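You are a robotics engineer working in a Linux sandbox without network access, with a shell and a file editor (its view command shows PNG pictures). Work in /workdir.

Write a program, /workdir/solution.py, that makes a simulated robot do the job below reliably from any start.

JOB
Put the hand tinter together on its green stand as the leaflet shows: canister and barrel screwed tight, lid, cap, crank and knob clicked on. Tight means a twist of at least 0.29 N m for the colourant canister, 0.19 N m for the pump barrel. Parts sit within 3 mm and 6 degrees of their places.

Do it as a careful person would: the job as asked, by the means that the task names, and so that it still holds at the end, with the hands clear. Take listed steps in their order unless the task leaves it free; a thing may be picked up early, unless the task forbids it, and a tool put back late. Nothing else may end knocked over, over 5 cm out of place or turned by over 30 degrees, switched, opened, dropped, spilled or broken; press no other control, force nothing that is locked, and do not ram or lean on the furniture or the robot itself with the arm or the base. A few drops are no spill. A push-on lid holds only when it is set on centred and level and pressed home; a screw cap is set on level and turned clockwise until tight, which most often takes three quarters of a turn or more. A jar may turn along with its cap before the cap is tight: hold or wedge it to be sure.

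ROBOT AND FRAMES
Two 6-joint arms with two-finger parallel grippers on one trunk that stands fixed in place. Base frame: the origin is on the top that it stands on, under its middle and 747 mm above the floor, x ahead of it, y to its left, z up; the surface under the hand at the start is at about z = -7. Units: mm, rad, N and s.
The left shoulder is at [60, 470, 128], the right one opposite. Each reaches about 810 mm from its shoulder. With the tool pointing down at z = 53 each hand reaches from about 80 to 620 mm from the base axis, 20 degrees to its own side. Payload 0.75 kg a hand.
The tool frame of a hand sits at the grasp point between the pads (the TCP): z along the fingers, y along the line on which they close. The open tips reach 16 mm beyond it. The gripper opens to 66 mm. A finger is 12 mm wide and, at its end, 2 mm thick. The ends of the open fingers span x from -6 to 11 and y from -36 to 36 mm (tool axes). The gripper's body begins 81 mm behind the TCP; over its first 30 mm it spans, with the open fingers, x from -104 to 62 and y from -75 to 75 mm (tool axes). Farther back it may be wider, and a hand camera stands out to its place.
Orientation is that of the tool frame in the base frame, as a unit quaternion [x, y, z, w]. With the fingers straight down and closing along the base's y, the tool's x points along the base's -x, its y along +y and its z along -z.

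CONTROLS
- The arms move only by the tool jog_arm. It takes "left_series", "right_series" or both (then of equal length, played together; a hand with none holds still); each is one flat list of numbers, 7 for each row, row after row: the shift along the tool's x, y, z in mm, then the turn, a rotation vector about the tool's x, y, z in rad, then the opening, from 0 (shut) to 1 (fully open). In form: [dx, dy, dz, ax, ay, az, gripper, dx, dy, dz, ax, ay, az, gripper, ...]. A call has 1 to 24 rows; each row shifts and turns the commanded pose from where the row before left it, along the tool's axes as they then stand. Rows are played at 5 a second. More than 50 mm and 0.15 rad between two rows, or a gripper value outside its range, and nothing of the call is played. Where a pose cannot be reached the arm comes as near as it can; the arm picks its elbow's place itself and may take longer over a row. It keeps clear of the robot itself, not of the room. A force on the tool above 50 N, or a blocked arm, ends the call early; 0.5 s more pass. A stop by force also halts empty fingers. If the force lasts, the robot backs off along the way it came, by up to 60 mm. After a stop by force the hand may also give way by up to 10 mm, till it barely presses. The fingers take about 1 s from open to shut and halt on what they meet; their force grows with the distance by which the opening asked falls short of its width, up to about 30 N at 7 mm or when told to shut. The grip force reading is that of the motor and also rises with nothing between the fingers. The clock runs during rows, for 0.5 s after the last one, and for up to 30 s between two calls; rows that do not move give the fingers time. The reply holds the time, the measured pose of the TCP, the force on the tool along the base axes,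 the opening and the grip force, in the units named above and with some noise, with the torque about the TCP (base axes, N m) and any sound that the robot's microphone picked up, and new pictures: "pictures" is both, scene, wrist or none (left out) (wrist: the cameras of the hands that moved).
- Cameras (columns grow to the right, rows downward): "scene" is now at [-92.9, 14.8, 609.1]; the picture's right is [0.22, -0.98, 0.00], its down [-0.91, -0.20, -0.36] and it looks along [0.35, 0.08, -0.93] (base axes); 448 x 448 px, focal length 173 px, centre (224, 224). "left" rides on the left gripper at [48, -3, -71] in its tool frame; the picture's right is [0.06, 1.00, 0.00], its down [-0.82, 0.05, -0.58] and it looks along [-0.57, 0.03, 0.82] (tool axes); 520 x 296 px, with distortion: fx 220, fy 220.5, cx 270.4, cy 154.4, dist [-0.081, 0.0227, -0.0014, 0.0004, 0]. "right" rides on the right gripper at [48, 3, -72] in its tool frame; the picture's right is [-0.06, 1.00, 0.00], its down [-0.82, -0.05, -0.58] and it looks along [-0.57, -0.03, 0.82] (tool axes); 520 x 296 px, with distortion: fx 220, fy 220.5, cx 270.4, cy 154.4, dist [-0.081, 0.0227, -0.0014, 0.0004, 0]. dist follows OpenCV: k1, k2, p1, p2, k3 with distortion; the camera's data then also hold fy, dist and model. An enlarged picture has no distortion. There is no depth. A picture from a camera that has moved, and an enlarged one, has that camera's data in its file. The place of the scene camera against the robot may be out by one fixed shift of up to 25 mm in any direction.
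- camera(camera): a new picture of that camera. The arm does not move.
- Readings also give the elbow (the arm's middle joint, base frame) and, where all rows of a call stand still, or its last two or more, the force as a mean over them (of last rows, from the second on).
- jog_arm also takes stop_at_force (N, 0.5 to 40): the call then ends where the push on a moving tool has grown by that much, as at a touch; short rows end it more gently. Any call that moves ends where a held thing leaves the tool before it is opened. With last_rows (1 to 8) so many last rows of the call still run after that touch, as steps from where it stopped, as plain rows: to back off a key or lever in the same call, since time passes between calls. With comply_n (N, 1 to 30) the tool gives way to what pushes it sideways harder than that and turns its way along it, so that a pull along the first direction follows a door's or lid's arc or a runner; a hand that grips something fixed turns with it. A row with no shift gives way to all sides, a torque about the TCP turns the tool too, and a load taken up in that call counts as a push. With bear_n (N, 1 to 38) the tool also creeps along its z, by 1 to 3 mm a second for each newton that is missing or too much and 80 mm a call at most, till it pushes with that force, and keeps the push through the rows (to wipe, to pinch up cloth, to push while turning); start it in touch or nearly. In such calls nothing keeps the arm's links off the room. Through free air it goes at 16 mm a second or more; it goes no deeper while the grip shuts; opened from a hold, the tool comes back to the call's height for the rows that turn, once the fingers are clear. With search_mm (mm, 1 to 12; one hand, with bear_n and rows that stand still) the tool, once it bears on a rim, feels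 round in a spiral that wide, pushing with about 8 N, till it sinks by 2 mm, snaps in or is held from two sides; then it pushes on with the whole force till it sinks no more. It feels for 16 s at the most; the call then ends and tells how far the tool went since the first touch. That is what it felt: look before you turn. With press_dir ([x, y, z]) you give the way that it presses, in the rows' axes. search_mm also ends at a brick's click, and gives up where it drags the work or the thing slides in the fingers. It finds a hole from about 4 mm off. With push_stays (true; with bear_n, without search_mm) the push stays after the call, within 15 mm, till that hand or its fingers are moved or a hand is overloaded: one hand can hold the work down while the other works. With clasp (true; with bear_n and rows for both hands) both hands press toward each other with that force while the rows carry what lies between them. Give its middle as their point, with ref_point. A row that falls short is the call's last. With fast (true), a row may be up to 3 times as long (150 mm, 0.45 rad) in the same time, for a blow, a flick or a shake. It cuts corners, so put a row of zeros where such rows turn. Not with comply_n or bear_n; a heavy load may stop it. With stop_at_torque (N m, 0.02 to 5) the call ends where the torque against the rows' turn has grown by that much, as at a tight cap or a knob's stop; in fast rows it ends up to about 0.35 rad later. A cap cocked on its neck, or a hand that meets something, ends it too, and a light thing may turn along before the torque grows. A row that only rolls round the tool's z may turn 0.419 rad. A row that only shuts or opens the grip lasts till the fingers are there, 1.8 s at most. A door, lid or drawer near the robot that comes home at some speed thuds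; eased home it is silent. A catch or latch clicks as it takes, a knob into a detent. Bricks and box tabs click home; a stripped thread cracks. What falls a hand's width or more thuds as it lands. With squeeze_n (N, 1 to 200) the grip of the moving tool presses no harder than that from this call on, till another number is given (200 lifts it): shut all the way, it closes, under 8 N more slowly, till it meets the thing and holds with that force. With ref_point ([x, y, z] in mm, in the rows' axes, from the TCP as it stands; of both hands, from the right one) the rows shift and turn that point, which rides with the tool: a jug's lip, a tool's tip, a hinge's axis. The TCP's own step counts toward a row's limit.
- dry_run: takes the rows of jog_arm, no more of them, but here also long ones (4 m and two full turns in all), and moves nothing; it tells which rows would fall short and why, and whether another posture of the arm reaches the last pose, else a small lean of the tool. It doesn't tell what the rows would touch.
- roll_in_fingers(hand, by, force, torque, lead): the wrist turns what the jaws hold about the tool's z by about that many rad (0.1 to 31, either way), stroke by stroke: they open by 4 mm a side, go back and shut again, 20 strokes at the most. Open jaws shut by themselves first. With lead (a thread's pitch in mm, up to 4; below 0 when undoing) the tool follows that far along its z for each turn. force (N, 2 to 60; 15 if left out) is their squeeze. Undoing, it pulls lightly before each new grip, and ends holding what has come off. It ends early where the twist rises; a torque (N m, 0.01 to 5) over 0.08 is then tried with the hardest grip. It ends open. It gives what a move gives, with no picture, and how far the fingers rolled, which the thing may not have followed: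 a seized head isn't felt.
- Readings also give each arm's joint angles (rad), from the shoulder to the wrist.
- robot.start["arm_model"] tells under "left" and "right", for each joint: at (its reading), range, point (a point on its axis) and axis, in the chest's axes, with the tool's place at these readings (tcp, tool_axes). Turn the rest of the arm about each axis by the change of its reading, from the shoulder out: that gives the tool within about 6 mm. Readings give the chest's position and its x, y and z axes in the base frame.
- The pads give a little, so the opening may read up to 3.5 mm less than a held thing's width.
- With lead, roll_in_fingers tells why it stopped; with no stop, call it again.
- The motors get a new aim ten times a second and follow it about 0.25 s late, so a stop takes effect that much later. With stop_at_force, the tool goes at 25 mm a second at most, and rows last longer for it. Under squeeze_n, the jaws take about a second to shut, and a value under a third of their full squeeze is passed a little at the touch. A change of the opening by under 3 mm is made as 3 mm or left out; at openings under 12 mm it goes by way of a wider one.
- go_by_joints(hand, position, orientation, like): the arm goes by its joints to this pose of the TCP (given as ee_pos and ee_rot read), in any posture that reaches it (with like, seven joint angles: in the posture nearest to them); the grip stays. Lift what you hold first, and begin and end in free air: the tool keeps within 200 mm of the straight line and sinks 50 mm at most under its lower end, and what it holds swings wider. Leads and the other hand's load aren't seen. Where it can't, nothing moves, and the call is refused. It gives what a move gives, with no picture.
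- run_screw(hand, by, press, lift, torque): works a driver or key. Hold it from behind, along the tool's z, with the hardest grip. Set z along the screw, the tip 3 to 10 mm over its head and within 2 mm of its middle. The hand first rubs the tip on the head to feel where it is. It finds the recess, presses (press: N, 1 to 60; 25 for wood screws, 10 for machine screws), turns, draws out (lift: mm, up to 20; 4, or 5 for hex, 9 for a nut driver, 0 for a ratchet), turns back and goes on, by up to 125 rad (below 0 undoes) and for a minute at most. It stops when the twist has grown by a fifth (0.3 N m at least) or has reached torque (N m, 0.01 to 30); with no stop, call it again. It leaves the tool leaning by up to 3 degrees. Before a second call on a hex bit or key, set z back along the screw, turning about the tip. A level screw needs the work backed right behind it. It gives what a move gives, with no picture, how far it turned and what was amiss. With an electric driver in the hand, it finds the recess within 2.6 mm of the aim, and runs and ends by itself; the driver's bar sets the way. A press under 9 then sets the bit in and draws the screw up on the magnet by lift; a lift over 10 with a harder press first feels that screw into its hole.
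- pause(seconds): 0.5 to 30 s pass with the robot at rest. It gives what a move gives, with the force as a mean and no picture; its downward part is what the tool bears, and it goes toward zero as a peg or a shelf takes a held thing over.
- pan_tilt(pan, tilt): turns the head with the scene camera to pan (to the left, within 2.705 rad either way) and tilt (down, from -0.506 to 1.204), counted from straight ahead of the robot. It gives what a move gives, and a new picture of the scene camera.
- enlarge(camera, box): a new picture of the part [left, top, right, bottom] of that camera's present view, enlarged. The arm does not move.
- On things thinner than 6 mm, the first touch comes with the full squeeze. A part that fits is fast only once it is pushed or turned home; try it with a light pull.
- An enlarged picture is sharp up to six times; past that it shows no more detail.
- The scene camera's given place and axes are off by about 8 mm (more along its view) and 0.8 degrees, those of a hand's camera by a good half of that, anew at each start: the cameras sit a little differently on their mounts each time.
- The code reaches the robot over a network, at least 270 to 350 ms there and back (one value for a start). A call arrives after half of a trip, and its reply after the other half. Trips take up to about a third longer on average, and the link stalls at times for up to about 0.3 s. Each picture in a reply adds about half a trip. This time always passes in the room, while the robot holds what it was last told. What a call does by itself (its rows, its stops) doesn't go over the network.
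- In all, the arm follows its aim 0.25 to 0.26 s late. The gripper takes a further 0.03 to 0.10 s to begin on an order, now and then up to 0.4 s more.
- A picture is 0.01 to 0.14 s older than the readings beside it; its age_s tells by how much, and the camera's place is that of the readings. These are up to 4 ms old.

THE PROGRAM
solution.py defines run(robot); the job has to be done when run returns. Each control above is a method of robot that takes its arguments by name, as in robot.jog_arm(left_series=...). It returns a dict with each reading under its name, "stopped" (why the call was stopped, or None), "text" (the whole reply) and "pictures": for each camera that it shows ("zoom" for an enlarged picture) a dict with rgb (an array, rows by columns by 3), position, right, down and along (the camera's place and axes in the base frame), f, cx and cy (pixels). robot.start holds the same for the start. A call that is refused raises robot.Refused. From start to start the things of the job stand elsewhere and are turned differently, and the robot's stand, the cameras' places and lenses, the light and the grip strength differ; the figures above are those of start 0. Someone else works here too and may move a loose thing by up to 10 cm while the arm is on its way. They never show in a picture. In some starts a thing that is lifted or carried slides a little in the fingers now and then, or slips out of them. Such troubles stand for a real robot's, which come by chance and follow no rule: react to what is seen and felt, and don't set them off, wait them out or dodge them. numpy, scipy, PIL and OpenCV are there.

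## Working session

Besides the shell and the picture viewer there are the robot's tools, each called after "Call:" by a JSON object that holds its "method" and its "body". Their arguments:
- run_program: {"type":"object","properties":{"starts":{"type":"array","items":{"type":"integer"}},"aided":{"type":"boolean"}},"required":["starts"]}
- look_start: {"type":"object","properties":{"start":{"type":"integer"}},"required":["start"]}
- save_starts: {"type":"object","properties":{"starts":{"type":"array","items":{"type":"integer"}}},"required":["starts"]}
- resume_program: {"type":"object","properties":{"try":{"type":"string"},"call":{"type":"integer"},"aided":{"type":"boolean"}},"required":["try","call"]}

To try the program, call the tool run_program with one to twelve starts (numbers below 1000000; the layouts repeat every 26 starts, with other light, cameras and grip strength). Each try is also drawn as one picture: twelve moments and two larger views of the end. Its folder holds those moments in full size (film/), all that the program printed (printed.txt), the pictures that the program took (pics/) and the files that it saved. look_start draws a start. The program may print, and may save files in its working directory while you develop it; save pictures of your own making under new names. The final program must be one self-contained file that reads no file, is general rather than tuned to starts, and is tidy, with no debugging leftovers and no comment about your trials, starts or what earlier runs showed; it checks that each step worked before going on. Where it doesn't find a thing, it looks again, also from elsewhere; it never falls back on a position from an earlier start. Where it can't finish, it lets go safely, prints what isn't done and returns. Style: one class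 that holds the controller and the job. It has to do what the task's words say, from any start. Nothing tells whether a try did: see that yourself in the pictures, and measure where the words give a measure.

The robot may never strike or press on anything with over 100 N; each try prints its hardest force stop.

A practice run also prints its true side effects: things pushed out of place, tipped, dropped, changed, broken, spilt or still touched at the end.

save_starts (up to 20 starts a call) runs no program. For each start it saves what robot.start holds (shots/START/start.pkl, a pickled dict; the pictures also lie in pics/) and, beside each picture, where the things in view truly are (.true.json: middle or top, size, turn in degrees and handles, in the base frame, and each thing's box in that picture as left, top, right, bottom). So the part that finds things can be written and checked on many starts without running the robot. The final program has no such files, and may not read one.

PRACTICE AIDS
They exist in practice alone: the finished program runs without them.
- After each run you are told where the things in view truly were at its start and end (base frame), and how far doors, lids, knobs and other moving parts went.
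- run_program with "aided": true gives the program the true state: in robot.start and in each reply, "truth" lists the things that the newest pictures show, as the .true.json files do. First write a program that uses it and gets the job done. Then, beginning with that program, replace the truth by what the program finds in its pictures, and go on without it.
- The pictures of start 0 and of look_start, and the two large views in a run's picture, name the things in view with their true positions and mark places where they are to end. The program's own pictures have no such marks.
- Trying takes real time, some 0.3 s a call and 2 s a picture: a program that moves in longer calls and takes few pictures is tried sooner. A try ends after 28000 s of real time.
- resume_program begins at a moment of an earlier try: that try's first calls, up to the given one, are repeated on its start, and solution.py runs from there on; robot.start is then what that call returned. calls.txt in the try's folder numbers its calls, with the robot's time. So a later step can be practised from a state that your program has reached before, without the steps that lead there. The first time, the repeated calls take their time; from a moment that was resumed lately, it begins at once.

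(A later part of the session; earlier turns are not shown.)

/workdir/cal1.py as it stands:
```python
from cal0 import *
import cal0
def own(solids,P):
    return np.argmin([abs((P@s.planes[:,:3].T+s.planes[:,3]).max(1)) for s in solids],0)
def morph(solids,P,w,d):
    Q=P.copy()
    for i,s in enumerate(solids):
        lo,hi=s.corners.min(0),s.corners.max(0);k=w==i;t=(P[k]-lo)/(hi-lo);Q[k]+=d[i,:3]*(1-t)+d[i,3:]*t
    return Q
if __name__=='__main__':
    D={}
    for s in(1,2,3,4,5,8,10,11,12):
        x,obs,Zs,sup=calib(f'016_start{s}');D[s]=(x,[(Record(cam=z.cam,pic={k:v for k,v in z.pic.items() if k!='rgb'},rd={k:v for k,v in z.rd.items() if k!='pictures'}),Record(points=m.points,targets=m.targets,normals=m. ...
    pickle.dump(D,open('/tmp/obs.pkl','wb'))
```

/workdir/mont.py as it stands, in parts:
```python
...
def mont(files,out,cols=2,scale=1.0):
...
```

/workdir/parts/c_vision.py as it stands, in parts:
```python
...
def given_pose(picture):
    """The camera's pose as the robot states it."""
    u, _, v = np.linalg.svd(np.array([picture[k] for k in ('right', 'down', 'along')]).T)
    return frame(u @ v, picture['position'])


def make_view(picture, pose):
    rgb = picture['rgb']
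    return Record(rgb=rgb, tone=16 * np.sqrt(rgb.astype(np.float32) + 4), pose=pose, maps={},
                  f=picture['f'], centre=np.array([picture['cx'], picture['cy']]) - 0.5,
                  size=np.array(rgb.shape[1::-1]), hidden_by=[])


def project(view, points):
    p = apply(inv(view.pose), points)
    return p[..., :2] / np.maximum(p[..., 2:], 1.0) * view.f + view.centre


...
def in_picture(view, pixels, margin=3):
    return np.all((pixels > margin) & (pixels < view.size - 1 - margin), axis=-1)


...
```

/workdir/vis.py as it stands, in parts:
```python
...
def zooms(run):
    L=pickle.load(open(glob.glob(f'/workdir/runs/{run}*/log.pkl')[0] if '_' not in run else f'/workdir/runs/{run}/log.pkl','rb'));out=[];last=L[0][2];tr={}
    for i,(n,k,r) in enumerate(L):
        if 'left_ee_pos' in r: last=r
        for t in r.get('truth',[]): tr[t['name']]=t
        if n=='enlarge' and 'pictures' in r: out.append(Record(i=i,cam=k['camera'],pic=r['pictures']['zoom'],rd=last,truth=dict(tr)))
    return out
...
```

```bash
cd /workdir && cat parts/d_search.py parts/e_arm.py proto.py dev.py
```

```text
def ramp(value, low, high):
    return np.clip((value - low) / (high - low), 0, 1)


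def paint(view, bodies, shade):
    """A picture of the bodies, each solid filled with shade(solid), the nearest on top."""
    canvas = np.zeros(view.size[::-1], np.uint8)
    eye = view.pose[:3, 3]
    order = sorted(((norm(apply(b.pose, s.middle) - eye), i, j) for i, b in enumerate(bodies)
                    for j, s in enumerate(b.solids)), reverse=True)
    for _, i, j in order:
        s = bodies[i].solids[j]
        world = apply(bodies[i].pose, s.corners)
        if ((world - eye) @ view.pose[:3, 2]).max() > 1:
            flat = np.clip(project(view, world), -1e5, 1e5)
            cv2.fillConvexPoly(canvas, cv2.convexHull(np.int32(flat * 16)), shade(s), shift=4)
    return canvas


def colour_features(view):
    rgb = cv2.GaussianBlur(view.rgb.astype(np.float32), (0, 0), 0.8) + 4
    hue, saturation, value = cv2.split(cv2.cvtColor(rgb, cv2.COLOR_RGB2HSV))
    warmth = np.log((rgb[..., 0] + rgb[..., 1]) / 2 / rgb[..., 2])
    tint = np.log(rgb[..., 0] / rgb[..., 1])
    wood = (saturation > 0.15) & (value > 50) & (abs(hue - 35) < 35)
    if wood.mean() < 0.05:
        wood = value > 0
    table = Record(**{k: np.median(a[wood]) for k, a in (('warmth', warmth), ('tint', tint), ('value', value))})
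    return Record(hue=hue, saturation=saturation, bright=value / table.value, warmth=warmth, tint=tint, table=table)


def likeness(view, colour):
    """For each pixel, from 0 to 1: how much it looks like a colour rather than the table."""
    if 'features' not in view.maps:
        view.maps['features'] = colour_features(view)
    if colour not in view.maps:
        c = view.maps['features']

        def hue(middle, half):
            return ramp(abs((c.hue - middle + 180) % 360 - 180), half + 12, half)
        warm = c.warmth / max(c.table.warmth, 0.2)
        view.maps[colour] = np.float32({
            'green': lambda: hue(140, 35) * ramp(c.saturation, 0.08, 0.2),
            'teal': lambda: hue(188, 18) * ramp(c.saturation, 0.25, 0.4),
            'blue': lambda: hue(220, 22) * ramp(c.saturation, 0.25, 0.45),
            'red': lambda: hue(0, 22) * ramp(c.tint - c.table.tint, 0.25, 0.5),
            'yellow': lambda: hue(48, 16) * ramp(c.warmth - c.table.warmth, 0.2, 0.5),
            'brass': lambda: hue(44, 16) * ramp(c.warmth - c.table.warmth, 0.2, 0.5),
            'black': lambda: ramp(c.bright, 0.55, 0.35) * ramp(c.saturation, 0.55, 0.35),
            'grey': lambda: ramp(warm, 0.5, 0.25) * ramp(c.saturation, 0.35, 0.25) * ramp(c.bright, 0.35, 0.5),
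            'white': lambda: ramp(warm, 0.7, 0.4) * ramp(c.saturation, 0.35, 0.25) * ramp(c.bright, 0.6, 0.85),
        }[colour]())
    return view.maps[colour]


def part_of(view, low, high, scale):
    """The view of a rectangle of a picture, scaled."""
    size = np.maximum(np.int32((high - low) * scale), 2)
    warp = np.c_[np.eye(2) * scale, -low * scale]

    def cut(image):
        image = cv2.GaussianBlur(image, (0, 0), 0.4 / scale) if scale < 0.8 else image
        return cv2.warpAffine(image, warp, tuple(size.tolist()), borderMode=cv2.BORDER_CONSTANT)
    return Record(pose=view.pose, f=view.f * scale, centre=(view.centre - low) * scale, size=size, cut=cut)


def edge_field(image, floor):
    """Edges as two channels that agree where edges run the same way."""
    image = cv2.GaussianBlur(np.float32(image), (0, 0), 1.0)
    gx, gy = (np.atleast_3d(cv2.Sobel(image, cv2.CV_32F, *k)) / 8 for k in ((1, 0), (0, 1)))
    power = (gx * gx + gy * gy).sum(2)
    return np.dstack([(gx * gx - gy * gy).sum(2), 2 * (gx * gy).sum(2)]) / (power + floor ** 2)[..., None]


def on_level(view, pixels, height):
    """Where the rays through some pixels meet a level plane."""
    eye, rays = view.pose[:3, 3], rays_of(view, np.atleast_2d(pixels))
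    return eye + rays * ((height - eye[2]) / np.minimum(rays[:, 2], -1e-3))[:, None]


def spots(view, colour, size, level, free):
    """The pixels at the middle of patches of a colour, about size mm across, clearest first."""
    scale = pixels_per_mm(view, on_level(view, view.size / 2, level)[0])
    small = part_of(view, np.zeros(2), view.size, min(1.0, 8 / (size * scale)))
    width = size * scale * small.f / view.f
    patch = small.cut(likeness(view, colour) * free)
    merit = cv2.GaussianBlur(patch, (0, 0), 0.35 * width, borderType=cv2.BORDER_CONSTANT)
    merit -= 0.7 * cv2.GaussianBlur(patch, (0, 0), 1.2 * width, borderType=cv2.BORDER_CONSTANT)
    peaks = (merit == cv2.dilate(merit, np.ones((int(width) | 1,) * 2))) & (merit > 0.1)
    return np.argwhere(peaks)[np.argsort(-merit[peaks]), ::-1] * view.f / small.f


def guesses(view, kind, pixel, level, free):
    """Each way in which a thing can rest near a pixel, moved to its best match."""
    span = 2 * norm(corners_of(kind.solids) - middle_of(kind.solids), axis=1).max()
    scale = pixels_per_mm(view, on_level(view, pixel, level + kind.patch / 2)[0])
    small = part_of(view, pixel - 1.25 * span * scale, pixel + 1.25 * span * scale,
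                    min(1.5, max(50 / span, 14 / kind.patch) / scale))
    unhidden = small.cut(free)
    field = np.dstack([small.cut((2 * likeness(view, kind.colour) - 1) * free),
                       edge_field(small.cut(view.tone), 2.0) * cv2.erode(unhidden, np.ones((5, 5)))[..., None]])
    key = middle_of([s for s in kind.solids if s.colour == kind.colour])
    found = []
    for rest in kind.rests:
        pose = shift(0, 0, level) @ rest
        height = apply(pose, key)[2]
        pose = shift(*on_level(view, pixel, height)[0] - apply(pose, key)) @ pose
        labels = paint(small, [body(kind.solids, pose)], lambda s: 200 if s.colour == kind.colour else 100)
        x, y, w, h = cv2.boundingRect(cv2.dilate(labels, np.ones((7, 7))))
        labels = labels[y:y + h, x:x + w]
        if not (labels == 200).any():
            continue
        edges = edge_field(labels, 15.0)
        template = np.dstack([(labels == 200) / (labels == 200).sum(), 1.5 * edges / norm(edges, axis=2).sum()])
        _, merit, _, corner = cv2.minMaxLoc(cv2.matchTemplate(field, np.float32(template), cv2.TM_CCORR))
        moved = on_level(view, pixel + (np.array(corner) - (x, y)) * view.f / small.f, height)[0]
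        found.append((merit, shift(*moved - apply(pose, key)) @ pose))
    return sorted(found, key=lambda g: -g[0])


# ---------------------------------------------------------------- the arms

SHOULDER = {'left': np.array([60.0, 470, 128]), 'right': np.array([60.0, -470, 128])}
JOINT_SIGN = {'left': np.array([-1, 1, 1, -1, 1, -1]), 'right': np.ones(6)}
JOINT_LOW = np.array([-3.0, -1.75, 0.12, -2.95, 0.2, -2.98])
JOINT_HIGH = np.array([3.0, 1.19, 3.0, 2.95, 2.16, 2.98])
UPPER_ARM, FOREARM, HAND = np.array([59.55, 0, 300]), 300.0, 199.75
TIP, PAD_X, WIDEST = 16.0, 2.0, 66.0


def links(side, q):
    """The poses of the upper arm, the forearm and the tool."""
    upper = shift(*SHOULDER[side]) @ turn(Z, q[0]) @ turn(Y, q[1])
    fore = upper @ shift(*UPPER_ARM) @ turn(Y, q[2] - np.pi / 2)
    wrist = fore @ shift(FOREARM, 0, 0) @ turn(X, q[3]) @ turn(Y, q[4]) @ turn(X, q[5])
    return upper, fore, wrist @ shift(HAND, 0, 0) @ turn(Y, np.pi / 2)


def forward(side, q):
    return links(side, q)[2]


def inverse(side, tool):
    """The joint angles for a tool pose, elbow up and wrist bent, or None."""
    x, y, z = tool[:3, 3] - tool[:3, 2] * HAND - SHOULDER[side]
    out, upper = np.hypot(x, y), norm(UPPER_ARM)
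    span = np.hypot(out, z)
    if not 60 < span < upper + FOREARM:
        return None
    rise = np.arctan2(out, z) - np.arccos((upper ** 2 + span ** 2 - FOREARM ** 2) / (2 * upper * span))
    fall = np.arctan2(out - upper * np.sin(rise), z - upper * np.cos(rise))
    swing, lift = np.arctan2(y, x), rise - np.arctan2(UPPER_ARM[0], UPPER_ARM[2])
    m = turn(Y, np.pi / 2 - fall) @ turn(Z, -swing) @ tool @ turn(Y, -np.pi / 2)
    q = np.array([swing, lift, fall - lift, np.arctan2(m[1, 0], -m[2, 0]),
                  np.arccos(np.clip(m[0, 0], -1, 1)), np.arctan2(m[0, 1], m[0, 2])])
    return q if np.all((q > JOINT_LOW) & (q < JOINT_HIGH)) else None


def joints_in(reading, side):
    return np.delete(reading[side + '_joint angles'], 2) * JOINT_SIGN[side]


def fingers(width, length=60.0):
    """The two wedges of a gripper, in the tool frame."""
    return [solid('black', [(x, sign * (width / 2 + y), 15.8 - s) for s in (0, length)
                            for x in (-1.4 - 0.345 * s, 8.55 + 0.203 * s)
                            for y in (0.08 + 0.092 * s, 1.84 + 0.432 * s)]) for sign in (-1, 1)]

from dev import *
from fit0 import frame,twist,untwist,inv,app
np.set_printoptions(precision=1,suppress=True,linewidth=200)
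CAM={'left':twist(np.r_[47.55,-2.15,-71.95,np.radians([-28.08,-26.47,83.62])]),'right':twist(np.r_[46.7,2.2,-71.4,np.radians([-26.85,-28.52,90.19])])}
def FK(q,h): p,R=fk(q,h); return frame(R,p)
def lag(q,s):
    r=306*np.sin(q[1]+.196)+300*np.sin(q[1]+q[2]);c=np.sin(q[1]+q[2]);t=np.sin(q[1]+q[2]+q[4])
    return (np.array([0,.039*r+4*t,10*c+4*t,0,1+4*t,0])-s*np.array([4.5,.027*r,9*c,3,2.5,4.5]))/1000
class P:
    def __init__(s,robot):
        s.r=Rec(robot);s.off={'left':np.radians([-.49,0,-.11,1.73,1.46,-1.72]),'right':np.zeros(6)}
        s.W={'left':twist(np.r_[3.5,-.36,.1,np.radians([.54,.21,0])]),'right':np.eye(4)}
        s.cmd={h:s.q(h)-lag(s.q(h),0) for h in SH};s.dirn={h:np.zeros(6) for h in SH};s.cor={h:np.zeros((3,6)) for h in SH};s.g={h:1. for h in SH}
    def q(s,h):
        q=getq(s.r.last,h);p,R=pose(s.r.last,h)
        J=s.jac(q,h);T=FK(q,h);e=np.r_[p-T[:3,3],Rot.from_matrix(R@T[:3,:3].T).as_rotvec()];w=np.r_[[10]*3,[1700]*3]
        return q+np.linalg.lstsq(np.r_[J*w[:,None],np.eye(6)*2000],np.r_[e*w,np.zeros(6)],rcond=None)[0]
    def jac(s,q,h):
        T=FK(q,h);return np.array([np.r_[U[:3,3]-T[:3,3],Rot.from_matrix(U[:3,:3]@T[:3,:3].T).as_rotvec()]/1e-5 for U in[FK(q+e*1e-5,h) for e in np.eye(6)]]).T
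    def tool(s,h): return s.W[h]@FK(s.q(h)+s.off[h],h)
    def ik(s,h,T):
        T=inv(s.W[h])@T;q=ik(T[:3,3],T[:3,:3],h)
        if q is None: raise RuntimeError('no ik %s'%T[:3,3])
        return q-s.off[h]
    def aim(s,h,q,d): return q-lag(q,d)-s.cor[h][d.astype(int),np.arange(6)]
    def learn(s,h,m):
        q=s.q(h);d=s.dirn[h];i=np.flatnonzero(m);s.cor[h][d.astype(int)[i],i]=(q-s.cmd[h]-lag(q,d))[i]
    def go(s,h,T):
        q=s.ik(h,T);d=np.sign(q-s.q(h));m=abs(q-s.q(h))>.01;c=s.aim(h,q,d);U=FK(c,h)
        s.r.go_by_joints(hand=h,position=U[:3,3].tolist(),orientation=quat(U[:3,:3]),like=like(c,h));s.cmd[h]=c;s.dirn[h]=d;s.cor[h]*=.5
    def send(s,h,cs,**k):
        rows=[];A=FK(s.cmd[h],h)
        for c in cs:
            B=FK(c,h);e=untwist(inv(A)@B);n=int(max(np.linalg.norm(e[:3])/48,np.linalg.norm(e[3:])/.14))+1;D=inv(A)@B
            prev=np.eye(4)
            for i in range(1,n+1):
                nx=twist(e*i/n);rows.append([*untwist(inv(prev)@nx),s.g[h]]);prev=nx
            A=B
        s.cmd[h]=cs[-1]
        for i in range(0,len(rows),24):
            x=s.r.jog_arm(**{h+'_series':[float(a) for r in rows[i:i+24] for a in r]},**k)
            if x['stopped']: print('STOPPED',x['stopped']);s.cmd[h]=s.q(h)-lag(s.q(h),s.dirn[h]);break
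        return x
    def line(s,h,T,step=15,learn=True,**k):
        A=s.tool(h);e=np.r_[T[:3,3]-A[:3,3],Rot.from_matrix(A[:3,:3].T@T[:3,:3]).as_rotvec()];n=int(max(np.linalg.norm(e[:3])/step,np.linalg.norm(e[3:])/.12))+1
        q0=s.q(h);last=q0.copy();c=s.cmd[h].copy();d=s.dirn[h].copy();cs=[];moved=np.zeros(6,bool)
        for i in range(1,n+1):
            q=s.ik(h,frame(A[:3,:3]@Rot.from_rotvec(e[3:]*i/n).as_matrix(),A[:3,3]+e[:3]*i/n));m=abs(q-last)>np.array([.5,.6,.6,1.2,1.2,4])/1000
            d=np.where(m,np.sign(q-last),d);last=np.where(m,q,last);c=np.where(m,s.aim(h,q,d),c);cs.append(c);moved|=m
        s.dirn[h]=d;x=s.send(h,cs,**k)
        if learn and not x['stopped']:
            s.learn(h,moved);stuck=moved&(abs(s.q(h)-q0)<.0003);i=np.flatnonzero(stuck);s.cor[h][d.astype(int)[i],i]-=d[i]*.001
        return x
    def err(s,h,T): U=s.tool(h);return np.r_[U[:3,3]-T[:3,3],np.degrees(Rot.from_matrix(U[:3,:3]@T[:3,:3].T).as_rotvec())]
    def settle(s,h,T,tol=.5,v=False):
        for i in range(8):
            s.line(h,T);e=s.err(h,T)
            if v: print('   ',e)
            if np.linalg.norm(e[:3]*[1,1,.5])<tol and np.linalg.norm(e[3:])<.5: break
        return i+1,e
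    def grip(s,h,w,**k):
        s.g[h]=w/66;return s.r.jog_arm(**{h+'_series':[0,0,0,0,0,0,w/66]},**k)
    def show(s,h,tag=''):
        x=s.r.last;print(tag,'t%.0f'%x['time'],s.tool(h)[:3,3],'F',x[h+'_wrist_force'],'T',x[h+'_wrist_torque'],'w',x[h+'_width'],x[h+'_gripper_force'],[l for l in x['text'].split('\n') if not l.startswith(('left_','right_','time','chest','head','left joints','right joints'))],flush=True)
def D(p,yaw=0,pitch=0,roll=0): return frame(toolR(yaw,pitch,roll),p)
def up(T,d): return frame(p=(0,0,d))@T
STAND=frame(rz(np.radians(-93.66)),(244.8,219.65,-7))
def aimcam(h,target,dist,yaw,pitch,roll=0,dirn=(-.2,0,.98)):
    R=toolR(yaw,pitch,roll);return frame(R,np.array(target)-R@(CAM[h][:3,3]+dist*np.array(dirn)))
def zoom(s,h,Pt,half):
    x=app(inv(s.tool(h)@CAM[h]),Pt);u,v=270.4+220*x[0]/x[2],154.4+220*x[1]/x[2];w=220*half/x[2]
    return s.r.enlarge(camera=h,box=[int(max(0,u-w*1.76)),int(max(0,v-w)),int(min(520,u+w*1.76)),int(min(296,v+w))])
def hand_points(w):
    P=[]
    for s in(0,5,11,18,26,35,45,55,65,76,88):
        a=min(5.5+.3*s,28);t=min(2+.33*s,22)
        for x in np.linspace(-a,a,2+int(a/5)):
            for y in(0,t):
                P+=[(x+2,g*(w/2+y),16-s,0) for g in(-1,1)]
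    P+=[(x,y,-95,15) for x in(-14,14) for y in np.linspace(-61,61,9)]+[(48,0,-72,14),(32,0,-78,8)]+[(x,y,-128,24) for x in(-82,-55) for y in(-8,8)]+[(0,0,z,36) for z in(-125,-155,-185,-215)]
    return np.array(P)
def sd_box(P,T,half):
    d=abs(app(inv(T),P))-half;return np.linalg.norm(np.maximum(d,0),axis=-1)+np.minimum(d.max(-1),0)
def sd_cyl(P,T,r,hh):
    Q=app(inv(T),P);d=np.stack([np.hypot(Q[...,0],Q[...,1])-r,abs(Q[...,2])-hh],-1);return np.linalg.norm(np.maximum(d,0),axis=-1)+np.minimum(d.max(-1),0)
def tpose(t): return frame(rz(np.radians(t['yaw']))@ry(np.radians(t['tilt'])),t['centre'])
def clear(T,w,truth,skip):
    H=hand_points(w);P=app(T,H[:,:3]);d=[sd_box(P,STAND@frame(p=(0,-5,35)),(85,40,35)),sd_box(P,STAND@frame(p=(0,0,3)),(90,55,3)),sd_cyl(P,STAND@frame(p=(-40,-5,80)),9,11),sd_cyl(P,STAND@frame(p=(45,-5,76)),9,6),sd_cyl(P,frame(p=(0,0,300)),50,400),sd_cyl(P,frame(p=(60,470,60)),75,90)]
    for n,t in truth.items():
        if n!=skip and 'size' in t:
            if n=='stirring paddle': d+=[sd_cyl(P,tpose(t),6,57),sd_box(P,tpose(t),(21,2,25))]
            elif n=='pump plunger': d+=[sd_cyl(P,tpose(t),6,53)]
            else: d.append(sd_box(P,tpose(t),np.array(t['size'])/2))
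    return (np.min(d,0)-H[:,3]).min()
def truth(s):
    for n,k,r in s.r.log:
        for t in r.get('truth',[]): s.truth[t['name']]=t
    return s.truth
def safe(s,h,T,z=260):
    A=s.tool(h)
    if A[2,3]<z-30:
        for zz in(z,z-40,z-80,z-120):
            try: s.ik(h,up(A,zz-A[2,3]));s.line(h,up(A,zz-A[2,3]),step=45,learn=False);break
            except RuntimeError: pass
    for zz in(z,z-40,z-80,z-120):
        try: s.go(h,up(T,max(zz-T[2,3],20)));break
        except RuntimeError: pass
    else: raise RuntimeError('unreachable')
    if s.tool(h)[2,3]-T[2,3]>25: s.line(h,T,step=30)
    else: s.line(h,T)
def descend(s,h,T,hs=(14,7,0),**k):
    for z in hs: x=s.line(h,up(T,z),step=5,**k)
    return x
import numpy as np, pickle, time
from scipy.spatial.transform import Rotation as Rot
class Rec:
    def __init__(s,robot):
        s.r=robot; s.log=[('start',{},robot.start)]; s.last=robot.start; s.Refused=robot.Refused; s.start=robot.start
    def __getattr__(s,n):
        def f(**k):
            t=time.time()
            try: r=getattr(s.r,n)(**k)
            except s.Refused as e:
                print('REFUSED',n,e); s.log.append((n,k,{'refused':str(e)})); raise
            s.log.append((n,k,r))
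            if 'left_ee_pos' in r: s.last=r
            return r
        return f
    def save(s,name='log.pkl'): pickle.dump(s.log,open(name,'wb'))
def toolR(yaw,pitch=0,roll=0):
    # down, turned by yaw about z, leaning forward by pitch
    return (Rot.from_euler('z',yaw,degrees=True)*Rot.from_euler('y',180-pitch,degrees=True)*Rot.from_euler('z',roll,degrees=True)).as_matrix()
def quat(R): return Rot.from_matrix(R).as_quat().tolist()
SH={'left':np.array([60.,470,128]),'right':np.array([60.,-470,128])}
SG={'left':np.array([-1,1,1,-1,1,-1.]),'right':np.ones(6)}
LO=np.array([-3.054,-1.815,0.035,-3.054,-1.8326,-3.054]);HI=np.array([3.054,1.2217,3.1067,3.054,2.199,3.054])
R0=np.array([[0,0,1],[0,1,0],[-1,0,0.]])
def rx(a): c,s=np.cos(a),np.sin(a); return np.array([[1,0,0],[0,c,-s],[0,s,c]])
def ry(a): c,s=np.cos(a),np.sin(a); return np.array([[c,0,s],[0,1,0],[-s,0,c]])
def rz(a): c,s=np.cos(a),np.sin(a); return np.array([[c,-s,0],[s,c,0],[0,0,1]])
def getq(r,h): return np.delete(np.array(r[h+'_joint angles']),2)*SG[h]
def like(q,h): return np.insert(np.array(q)*SG[h],2,0).tolist()
def fk(q,h):
    A=rz(q[0]); e=SH[h]+A@ry(q[1])@[59.55,0,300]; B=A@ry(q[1]+q[2]-np.pi/2); w=e+B[:,0]*300
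    R=B@rx(q[3])@ry(q[4])@rx(q[5])@R0
    return w+R[:,2]*199.75,R
def ik(p,R,h,flip=False):
    w=np.array(p)-R[:,2]*199.75-SH[h]; q1=np.arctan2(w[1],w[0]); r=np.hypot(w[0],w[1]); L=np.hypot(59.55,300); d=np.hypot(r,w[2])
    c=(L*L+d*d-300**2)/(2*L*d)
    if abs(c)>1: return None
    a=np.arctan2(r,w[2])-np.arccos(c); q2=a-np.arctan2(59.55,300)
    f=np.array([r-L*np.sin(a),w[2]-L*np.cos(a)]); q3=np.arctan2(f[0],f[1])-q2
    M=(rz(q1)@ry(q2+q3-np.pi/2)).T@R@R0.T
    s=-1 if flip else 1
    q5=s*np.arccos(np.clip(M[0,0],-1,1)); q4=np.arctan2(s*M[1,0],-s*M[2,0]); q6=np.arctan2(s*M[0,1],s*M[0,2])
    q=np.array([q1,q2,q3,q4,q5,q6])
    return q if np.all(q>LO+.02) and np.all(q<HI-.02) else None
def pose(r,h): return np.array(r[h+'_ee_pos']),Rot.from_quat(r[h+'_ee_rot']).as_matrix()
```

```bash
cd /workdir && cat vis.py cal0.py gt.py show_gt.py mont.py; ls runs shots | head -100
```

```text
import sys; sys.path.insert(0,'/workdir')
import pickle,glob,time
from sol import *
import dev
from mont import mont
np.set_printoptions(precision=2,suppress=True,linewidth=200)
def draw(v,things,k=2,others=True):
    im=cv2.resize(v.rgb[...,::-1],None,fx=k,fy=k,interpolation=cv2.INTER_CUBIC)
    for t in things:
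        o=outline(v,t,[u for u in things if u is not t] if others else [],step=5 if k>1.2 else 7)
        for p in project(v,apply(t.pose,o.points)): cv2.circle(im,(int((p[0]+.5)*k*16-8),int((p[1]+.5)*k*16-8)),13,(255,255,0),-1,cv2.LINE_AA,4)
    return im
def zooms(run):
    L=pickle.load(open(glob.glob(f'/workdir/runs/{run}*/log.pkl')[0] if '_' not in run else f'/workdir/runs/{run}/log.pkl','rb'));out=[];last=L[0][2];tr={}
    for i,(n,k,r) in enumerate(L):
        if 'left_ee_pos' in r: last=r
        for t in r.get('truth',[]): tr[t['name']]=t
        if n=='enlarge' and 'pictures' in r: out.append(Record(i=i,cam=k['camera'],pic=r['pictures']['zoom'],rd=last,truth=dict(tr)))
    return out
NAMES={'seal':'canister seal','canister':'colourant canister','paddle':'stirring paddle','lid':'canister lid','crank':'stirring crank','valve':'pump valve','barrel':'pump barrel','plunger':'pump plunger','cap':'barrel cap','collar':'dose collar','knob':'plunger knob'}
from vis import *
def rests(solids,*rs,step=15,lift=0):
    out=[]
    for tilt,roll,yaws in rs:
        R=turn(Y,tilt*DEG)@turn(Z,roll*DEG);R=shift(0,0,lift-apply(R,corners_of(solids))[:,2].min())@R
        out+=[turn(Z,y*DEG)@R for y in yaws]
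    return out
KS=Record(solids=STAND,colour='green',patch=80,rests=rests(STAND,(0,0,range(-180,180,6))))
def cam(z,x):
    g=given_pose(z.pic)
    if z.cam=='scene': return g@twist(x[24:30])
    k=0 if z.cam=='left' else 12;q=joints_in(z.rd,z.cam)
    return forward(z.cam,q+x[k:k+6])@inv(forward(z.cam,q))@g@twist(x[k+6:k+12])
FM=[solid('black',[(2+a*(8+.33*s),g*(33-1+t*(5+.5*s)),18-s) for s in(0,60) for a in(-1,1) for t in(0,1)]) for g in(-1,1)]
def mkview(z,x):
    v=make_view(z.pic,cam(z,x))
    if z.cam!='scene':
        import proto
        v.tool=v.pose@inv(proto.CAM[z.cam]@twist(x[(6 if z.cam=='left' else 18):][:6]));v.hidden_by=[body(FM,v.tool)]
    return v
def standpose(x): return shift(*x[30:33])@turn(Z,x[33])
SIG=np.r_[np.tile(np.r_[np.array([.6,.6,.6,2,2,2])*DEG,3,3,3,[.5*DEG]*3],2),15,15,15,[.8*DEG]*3,1e3,1e3,6,10]
def bundle(x,obs):
    def res(x):
        r=[(x-np.r_[np.zeros(32),-5,0])/SIG]
        for z,m in obs:
            v=Record(pose=cam(z,x),f=m.view.f,centre=m.view.centre);e=((project(v,apply(standpose(x),m.points))-m.targets)*m.normals).sum(1)
            r.append(e*np.sqrt(m.weight*min(1,40/len(e)))/.6)
        return np.concatenate(r)
    return least_squares(res,x,x_scale=np.minimum(SIG,np.r_[np.ones(33)*10,.02])).x
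def calib(run,v_=False):
    Zs=zooms(run);x=np.zeros(34);x[32]=-5;best=None
    for z in Zs[:6]:
        v=mkview(z,x);free=np.ones(v.rgb.shape[:2],np.float32)
        for p in spots(v,'green',80,-5,free)[:2]:
            for m,T in guesses(v,KS,p,-5,free)[:3]:
                if abs(np.arctan2(T[1,0],T[0,0])+1.57)>1.5: continue
                f=refine([v],body(STAND,T),[],[10,10,10,.02,.02,.1],6)
                if best is None or f.support*f.shown>best[0]: best=(f.support*f.shown,f,z)
    f=best[1];x[30:32]=f.pose[:2,3];x[33]=np.arctan2(f.pose[1,0],f.pose[0,0]);obs=[(best[2],f.matches[0])];sup=[]
    n={'left':0,'right':0}
    for z in Zs[6:14]+[z for z in Zs if z.cam=='right']:
        v=mkview(z,x);free=np.float32(paint(v,v.hidden_by,lambda s:1)==0);S=standpose(x)
        c=[S]
        if n[z.cam]<3:
            K=Record(**vars(KS));K.rests=[turn(Z,x[33]+a*DEG) for a in(-8,-4,0,4,8)]
            c+=[T for m,T in guesses(v,K,project(v,apply(S,middle_of(STAND[:3]))),x[32],free)[:2]]
        f=max((refine([v],body(STAND,T),[],[15,15,15,.06,.06,.06],8) for T in c),key=lambda f:f.support);sup.append(f.support)
        if f.support>.5: obs.append((z,f.matches[0]));n[z.cam]+=1;x=bundle(x,obs)
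    return x,obs,Zs,sup
if __name__=='__main__':
    out={}
    for s in(1,2,3,4,5,8,10,11,12):
        t=time.time();x,obs,Zs,sup=calib(f'016_start{s}');out[s]=x
        e=[np.sqrt(np.average((((project(mkview(z,x),apply(standpose(x),m.points))-m.targets)*m.normals).sum(1))**2,weights=m.weight)) for z,m in obs]
        print(s,'%.0fs'%(time.time()-t),np.array(sup),'\n  rms',np.array(e),'\n  L',x[:6]/DEG,x[6:9],'R',x[12:18]/DEG,x[18:21],'S',x[24:27],x[30:33],x[33]/DEG,Zs[-1].truth['canister seal']['foot_top_z'][0])
    pickle.dump(out,open('cal.pkl','wb'))
from cal0 import *
CAL=pickle.load(open('cal.pkl','rb'))
def truth_poses(name,t):
    S=SHAPES[name];m=middle_of(S);c=t['centre']
    if t['tilt']<30: return [shift(*c)@turn(Z,t['yaw']*DEG)@shift(*-m)]
    if name=='crank': return [shift(*c)@turn(Z,(t['yaw']+a)*DEG)@turn(Y,8*DEG)@turn(X,sg*np.pi/2)@shift(*-m) for sg in(1,-1) for a in(0,180)]
    return [shift(*c)@turn(Z,a*DEG)@turn(Y,t['tilt']*DEG)@shift(*-m) for a in range(0,360,10)]
def first_truth(s):
    import json;tr={}
    L=pickle.load(open(f'runs/016_start{s}/log.pkl','rb'))
    for n,k,r in L:
        for t in r.get('truth',[]): tr.setdefault(t['name']+('2' if t['name']=='leaflet' and t['centre'][1]<-200 else ''),t)
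    return tr
def greyness(v,T,name):
    S=SHAPES[name];lab=paint(v,[body(S,T)],lambda s:200 if s.colour=='grey' else 100);L=likeness(v,'grey')
    return L[lab==200].mean() if (lab==200).any() else 0
if __name__=='__main__':
    GT={}
    for s in CAL:
        Zs=zooms(f'016_start{s}');x=CAL[s];tr=first_truth(s);vs=[mkview(z,x) for z in Zs if z.cam=='left']
        for name in SHAPES:
            if NAMES[name] not in tr: continue
            t=tr[NAMES[name]];c=np.array(t['centre']);i=min(range(8,len(vs)),key=lambda i:norm(project(vs[i],c)-vs[i].size/2));v=vs[i]
            if norm(project(v,c)-v.size/2)>100: continue
            Ts=truth_poses(name,t)
            if len(Ts)>4: Ts=sorted(Ts,key=lambda T:-greyness(v,T,name))[:3]
            f=max((refine([v],body(SHAPES[name],T),[body(STAND,standpose(x))],[5,5,1.5,.01,.01,.15],4) for T in Ts),key=lambda f:f.support)
            GT[s,name]=(i,f.pose,f.support);print(s,name,'%.2f'%f.support,apply(f.pose,middle_of(f.solids))-c)
    pickle.dump(GT,open('gt.pkl','wb'))
from gt import *
GT=pickle.load(open('gt.pkl','rb'))
def crop(v,things,c,half=60,k=2.5):
    im=draw(v,things,k);p=(project(v,c)*k).astype(int);h=int(half*k);im=cv2.copyMakeBorder(im,h,h,h,h,0);p=np.clip(p,0,np.array(im.shape[1::-1])-2*h);return im[p[1]:p[1]+2*h,p[0]:p[0]+2*h].copy()
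if __name__=='__main__':
    ims=[]
    for s in CAL:
        Zs=[z for z in zooms(f'016_start{s}') if z.cam=='left']
        for name in sys.argv[3:]:
            if (s,name) in GT:
                i,T,su=GT[s,name];v=mkview(Zs[i],GT[s]);im=crop(v,[body(SHAPES[name],T)],apply(T,middle_of(SHAPES[name])),int(sys.argv[1]),float(sys.argv[2]));cv2.putText(im,'%d %.2f'%(s,su),(3,14),0,.5,(0,0,255));ims.append(im)
    mont(ims,'/tmp/m.png',5)
import sys,cv2,numpy as np
def mont(files,out,cols=2,scale=1.0):
    ims=[cv2.imread(f) if isinstance(f,str) else f for f in files]
    ims=[cv2.resize(i,None,fx=scale,fy=scale,interpolation=cv2.INTER_CUBIC) for i in ims]
    h=max(i.shape[0] for i in ims);w=max(i.shape[1] for i in ims)
    rows=(len(ims)+cols-1)//cols
    M=np.zeros((rows*h,cols*w,3),np.uint8)
    for k,i in enumerate(ims):
        y,x=(k//cols)*h,(k%cols)*w
        M[y:y+i.shape[0],x:x+i.shape[1]]=i
        if isinstance(files[k],str): cv2.putText(M,files[k].split('/')[-1][:-4],(x+3,y+12),0,0.4,(0,255,255),1)
    cv2.imwrite(out,M)
if __name__=='__main__':
    mont(sys.argv[4:],sys.argv[1],int(sys.argv[2]),float(sys.argv[3]))
runs:
002_start1
003_start0
004_start0
005_start0
006_start0
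007_start0
008_start0
009_start0
010_start0
011_start0
012_start0
013_start0
014_start0
016_start1
016_start10
016_start11
016_start12
016_start2
016_start3
016_start4
016_start5
016_start6
016_start7
016_start8
016_start9
017_start0
018_start0
019_start0
020_start0
021_start0
022_start0
023_start0
024_start0
025_start0
026_start0
027_start0
028_start0
029_start0
030_start0
031_start0
032_start0
033_start0
034_start0

shots:
0
1
10
11
12
2
26
27
28
29
3
30
31
32
33
34
35
36
37
38
4
5
52
53
54
55
56
57
58
6
7
8
9
```

```bash
cd /workdir && cat dims1.py gt2.py mech.py; cat shots/1/pics/*scene.true.json 2>/dev/null | head -60; ls shots/1 shots/1/pics
```

```text
from show_gt import *
from cal1 import own,morph
def dimfit6(solids,fits,spread):
    n=6*len(solids);H=np.zeros((n,n));g=np.zeros(n)
    for f in fits:
        ms=f.matches;ws=[own(solids,m.points) for m in ms]
        def r(p): return np.concatenate([((project(m.view,apply(nudged(f.pose,f.pose[:3,3],p[:6]),morph(solids,m.points,w,p[6:].reshape(-1,6))))-m.targets)*m.normals).sum(1)*np.sqrt(m.weight) for m,w in zip(ms,ws)])
        r0=r(np.zeros(n+6));J=np.array([(r(e*1e-4)-r0)/1e-4 for e in np.eye(n+6)]).T
        A=J[:,:6];K=inv(A.T@A+np.diag(1/np.square(spread)))@A.T
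        H+=J[:,6:].T@(J[:,6:]-A@K@J[:,6:]);g-=J[:,6:].T@(r0-A@K@r0)
    return np.linalg.solve(H+np.eye(n)*.5,g).reshape(-1,6)
def moved(solids,T): return [solid(s.colour,apply(T,s.corners)) for s in solids]
if __name__=='__main__':
    PAD=[turned('white', (4.5, 0), (6, 1.5), (6, 103)), turned('steel', (4, 103), (4, 112), (3, 113)),box('white', (-21, 21), (-1.5, 1.5), (27, 44)), box('white', (-21, 21), (-1.5, 1.5), (51, 68))]
    R=[box('wood',(-97,97),(-20,20),(0,16))]+moved(PAD,shift(-65,0,4))+moved(SHAPES['plunger'],shift(0,0,4))
    K=Record(solids=R,colour='white',patch=25,rests=rests(R,(0,0,range(-130,-50,4))));fits=[];ims=[]
    for s in CAL:
        Zs=zooms(f'016_start{s}');c=np.array(first_truth(s)['pump plunger']['centre']);p=np.array(first_truth(s)['stirring paddle']['centre'])
        for v in(min((mkview(z,GT[s]) for z in Zs[:6]),key=lambda v:norm(project(v,c)-v.size/2)),mkview([z for z in Zs if z.cam=='left'][GT[s,'paddle'][0]],GT[s])):
            free=np.ones(v.rgb.shape[:2],np.float32)
            f=max((refine([v],body(R,T),[],[5,5,3,.01,.01,.1],4) for m,T in guesses(v,K,project(v,p),GT[s][32],free)[:2]),key=lambda f:f.support);fits.append(f);print(s,'%.2f'%f.support,f.pose[:3,3]-c)
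            if len(ims)<6: ims.append(crop(v,[f],c+[0,20,0],130,2))
    print(dimfit6(R,fits,[10,10,2,.01,.01,.1]));mont(ims,'/tmp/m.png',3)
from gt import *
GT={}
for s in CAL:
    Zs=zooms(f'016_start{s}');x=CAL[s].copy();tr=first_truth(s)
    for it in range(2):
        vs=[mkview(z,x) for z in Zs if z.cam=='left'];E=[]
        for name in SHAPES:
            if NAMES[name] not in tr or(it==0 and name not in('seal','lid','cap','collar','knob')): continue
            t=tr[NAMES[name]];c=np.array(t['centre']);i=min(range(8,len(vs)),key=lambda i:norm(project(vs[i],c)-vs[i].size/2));v=vs[i]
            if norm(project(v,c)-v.size/2)>100: continue
            Ts=truth_poses(name,t)
            if len(Ts)>4: Ts=sorted(Ts,key=lambda T:-greyness(v,T,name))[:3]
            f=max((refine([v],body(SHAPES[name],T),[body(STAND,standpose(x))],[5,5,.3,.01,.01,.15],r) for T in Ts for r in((12,6) if it==0 else(4,))),key=lambda f:f.support)
            GT[s,name]=(i,f.pose,f.support);E.append((name,f.support,c,apply(f.pose,middle_of(f.solids))))
        if it==0:
            a=np.median([np.arctan2(*(c-SHOULDER['left'])[1::-1])-np.arctan2(*(p-SHOULDER['left'])[1::-1]) for n,su,c,p in E if su>.6])
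            x[0]+=a;S=shift(60,470,0)@turn(Z,a)@shift(-60,-470,0)@standpose(x);x[30:32]=S[:2,3];x[33]+=a;GT[s]=x
    print(s,'%.2f'%(a/DEG),' | '.join('%s %.2f %s'%(n[:4],su,(p-c)[:2].round(1)) for n,su,c,p in E))
pickle.dump(GT,open('gt.pkl','wb'))
from proto import *
h='left';TIP=17.5;PX=3
def tr(s,name,cam='scene'):
    s.r.camera(camera=cam);t=truth(s)[name];return t
def rel(s,name,cam='left'):
    t=tr(s,name,cam);p=app(inv(STAND),t['centre'])+[0,5,0]
    print('   TRUTH',name,'stand',p,'tool',app(inv(s.tool(h)),t['centre']),'yaw',t['yaw'],'tilt',t['tilt'],t['foot_top_z'],flush=True);return t
def SP(x,z): return app(STAND,(x,-5,z))
def pick(s,name,ztip,dia,yaws=range(-180,180,10),sq=200,xy=None):
    t=truth(s)[name];w=min(66,dia+16);best=None
    for yaw in yaws:
        T=D([*(t['centre'][:2] if xy is None else xy),-7+ztip+TIP],yaw)@frame(p=(-PX,0,0))
        try: q=s.ik(h,T)
        except RuntimeError: continue
        sc=min(clear(T,w,s.truth,name),15)-abs(q[5])
        if best is None or sc>best[0]: best=(sc,T,yaw)
    sc,T,yaw=best;print(name,sc,yaw)
    s.grip(h,w);safe(s,h,up(T,25),z=190);descend(s,h,T);print(s.err(h,T))
    s.grip(h,0,squeeze_n=sq);s.show(h,'grip');s.line(h,up(T,30),step=8);return T
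def jog(s,rows,**k):
    x=s.r.jog_arm(left_series=[float(a) for r in rows for a in r],**k);s.show(h,'jog %s'%k);return x
def sync(s): s.cmd[h]=s.q(h)-lag(s.q(h),s.dirn[h]);s.go(h,s.tool(h))
def lying(c,head,half):
    # part frame (origin at its foot) lying with its top toward head
    return frame(rz(np.radians(head))@ry(np.pi/2),c)@frame(p=(0,0,-half))
def options(s,Pp,Pt,hz,name,w,thetas=(35,45,55),spins=range(0,360,15)):
    out=[]
    for th in thetas:
        for roll in(0,180):
            G=frame(p=(0,0,hz))@frame(ry(np.radians(180-th))@rz(np.radians(roll)))@frame(p=(-PX,0,-6))
            A=Pp@G
            try: q=s.ik(h,A);s.ik(h,up(A,120))
            except RuntimeError: continue
            ca=clear(A,w,s.truth,name)
            for sp in spins:
                B=Pt@frame(rz(np.radians(sp)))@G
                try: q2=s.ik(h,B);s.ik(h,up(B,62))
                except RuntimeError: continue
                out.append((min(ca,10)+min(clear(B,w,s.truth,name),10)-abs(q-q2).max()-abs(q2[3])*2+3*min(q2[4],.8)-3*max(q2[4]-1.7,0),th,roll,sp,A,B,q,q2))
    out.sort(key=lambda o:-o[0]);return out
def inhand(s,name):
    t=rel(s,name);return app(inv(s.tool(h)),t['centre'])
def press(s,name,B,zs,fmax=30,look=-99):
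    for z in zs:
        s.line(h,up(B,z),step=2,learn=z>6);s.show(h,'z%d'%z)
        if z<look: rel(s,name)
        if s.r.last['left_wrist_force'][2]>fmax: break
{"time_s": 0.0, "things": [{"name": "canister seal", "centre": [215.0, -12.0, -1.0], "size": [38.0, 38.0, 8.0], "yaw": -115.0, "tilt": 0, "foot_top_z": [-5.0, 3.0], "box": [235, 211, 249, 224]}, {"name": "stirring paddle", "centre": [278.0, -32.0, 55.0], "size": [42.0, 12.0, 113.0], "yaw": -92.0, "tilt": 0, "foot_top_z": [-1.0, 112.0], "box": [245, 176, 262, 199]}, {"name": "pump valve", "centre": [213.0, -148.0, 7.0], "size": [16.0, 16.0, 24.0], "yaw": -30.0, "tilt": 0, "foot_top_z": [-5.0, 19.0], "box": [287, 219, 294, 226]}, {"name": "pump plunger", "centre": [276.0, -97.0, 52.0], "size": [23.0, 23.0, 106.0], "yaw": -92.0, "tilt": 0, "foot_top_z": [-1.0, 105.0], "box": [269, 181, 282, 204]}, {"name": "dose collar", "centre": [87.0, -14.0, 2.0], "size": [24.0, 24.0, 14.0], "yaw": -140.0, "tilt": 0, "foot_top_z": [-5.0, 9.0], "box": [233, 255, 242, 265]}, {"name": "colourant canister", "centre": [29.0, 147.0, 23.0], "size": [56.0, 56.0, 105.0], "yaw": 32.0, "tilt": 90, "foot_top_z": [-5.0, 51.0], "box": [154, 247, 189, 296]}, {"name": "canister lid", "centre": [317.0, 224.0, 3.0], "size": [58.0, 58.0, 17.0], "yaw": -56.0, "tilt": 0, "foot_top_z": [-5.0, 12.0], "box": [160, 169, 180, 186]}, {"name": "stirring crank", "centre": [284.0, 417.0, 4.0], "size": [52.0, 22.0, 27.0], "yaw": -166.0, "tilt": 90, "foot_top_z": [-11.0, 18.0], "box": [101, 171, 113, 187]}, {"name": "pump barrel", "centre": [201.0, -214.0, 12.0], "size": [36.0, 36.0, 95.0], "yaw": -28.0, "tilt": 93, "foot_top_z": [-8.0, 32.0], "box": [300, 214, 327, 246]}, {"name": "barrel cap", "centre": [4.0, -204.0, 3.0], "size": [34.0, 34.0, 17.0], "yaw":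 -88.0, "tilt": 0, "foot_top_z": [-5.0, 12.0], "box": [304, 296, 320, 311]}, {"name": "plunger knob", "centre": [240.0, 260.0, 8.0], "size": [30.0, 30.0, 26.0], "yaw": 140.0, "tilt": 0, "foot_top_z": [-5.0, 21.0], "box": [146, 191, 157, 202]}, {"name": "leaflet", "centre": [566.0, 14.0, 128.0], "size": [420.0, 193.0, 265.0], "yaw": -92.0, "tilt": 0, "foot_top_z": [-5.0, 260.0], "box": [180, 26, 339, 159]}, {"name": "teal t-shirt", "centre": [282.0, -428.0, 27.0], "corners": [[183.0, -373.0, -1.0], [325.0, -547.0, 3.0], [379.0, -476.0, -3.0], [215.0, -326.0, -2.0]], "top_z": 106.0, "own_corners": [[203.0, -430.0, -4.0], [275.0, -423.0, -4.0], [327.0, -528.0, -4.0], [230.0, -349.0, -4.0]], "lies_open": 0.2, "neck": [365.0, -453.0, 0.0], "box": [352, 181, 427, 248]}]}shots/1:
pics
start.pkl

shots/1/pics:
000_left.json
000_left.png
000_left.true.json
000_right.json
000_right.png
000_right.true.json
000_scene.json
000_scene.png
000_scene.true.json
```

View /workdir/start0/pics/000_scene.png

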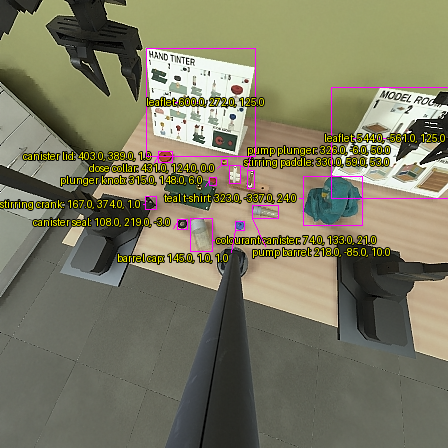

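```bash
cd /workdir && cat > /tmp/a.py <<'E'
import sys;sys.path.insert(0,'/workdir')
from vis import *
Zs=zooms('016_start1')
print([ (z.pic['rgb'].shape,round(z.pic['f'])) for z in Zs])
mont([z.pic['rgb'][...,::-1] for z in Zs[:6]],'/tmp/m.png',3)
E
python3 /tmp/a.py
```

```text
[((448, 448, 3), 690), ((448, 448, 3), 729), ((448, 448, 3), 768), ((448, 448, 3), 817), ((448, 448, 3), 858), ((448, 448, 3), 896), ((295, 520, 3), 336), ((295, 520, 3), 336), ((295, 520, 3), 336), ((295, 520, 3), 336), ((295, 520, 3), 336), ((295, 520, 3), 336), ((295, 520, 3), 336), ((295, 520, 3), 336), ((295, 520, 3), 410), ((295, 520, 3), 410), ((295, 520, 3), 410), ((295, 520, 3), 410), ((295, 520, 3), 410), ((295, 520, 3), 410), ((295, 520, 3), 410), ((295, 520, 3), 410), ((295, 520, 3), 410), ((295, 520, 3), 336), ((295, 520, 3), 336), ((295, 520, 3), 336), ((295, 520, 3), 336), ((295, 520, 3), 336)]
```

View /tmp/m.png

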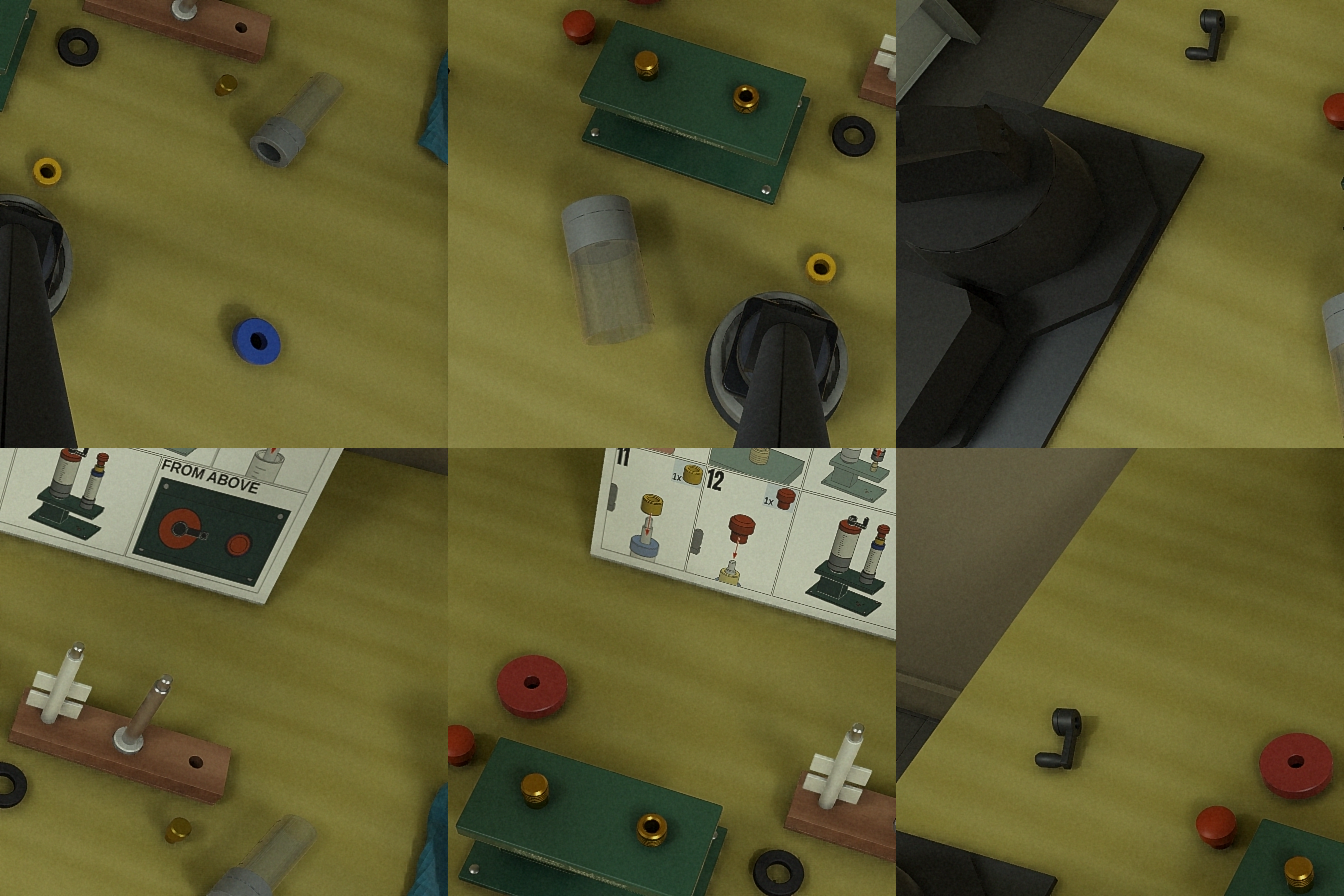

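```bash
cd /workdir && cat > /tmp/a.py <<'E'
import sys;sys.path.insert(0,'/workdir')
from vis import *
ims=[]
for s in range(1,13):
    Zs=zooms(f'016_start{s}')[:6]
    xs=np.arange(680,-120,-2.2);ys=np.arange(680,-420,-2.2);P=np.stack([*np.meshgrid(xs,ys,indexing='ij'),np.full((len(xs),len(ys)),-5.)],-1)
    im=np.zeros(P.shape,np.uint8)
    for z in Zs:
        v=make_view(z.pic,given_pose(z.pic));p=project(v,P).astype(np.float32);m=in_picture(v,p)
        im[m]=cv2.remap(cv2.GaussianBlur(v.rgb,(0,0),1),p,None,1)[m][:,::-1]
    cv2.putText(im,str(s),(3,20),0,.7,(0,255,255),2);ims.append(im)
mont(ims,'/tmp/m.png',3)
E
python3 /tmp/a.py
```

```text
(no output)
```

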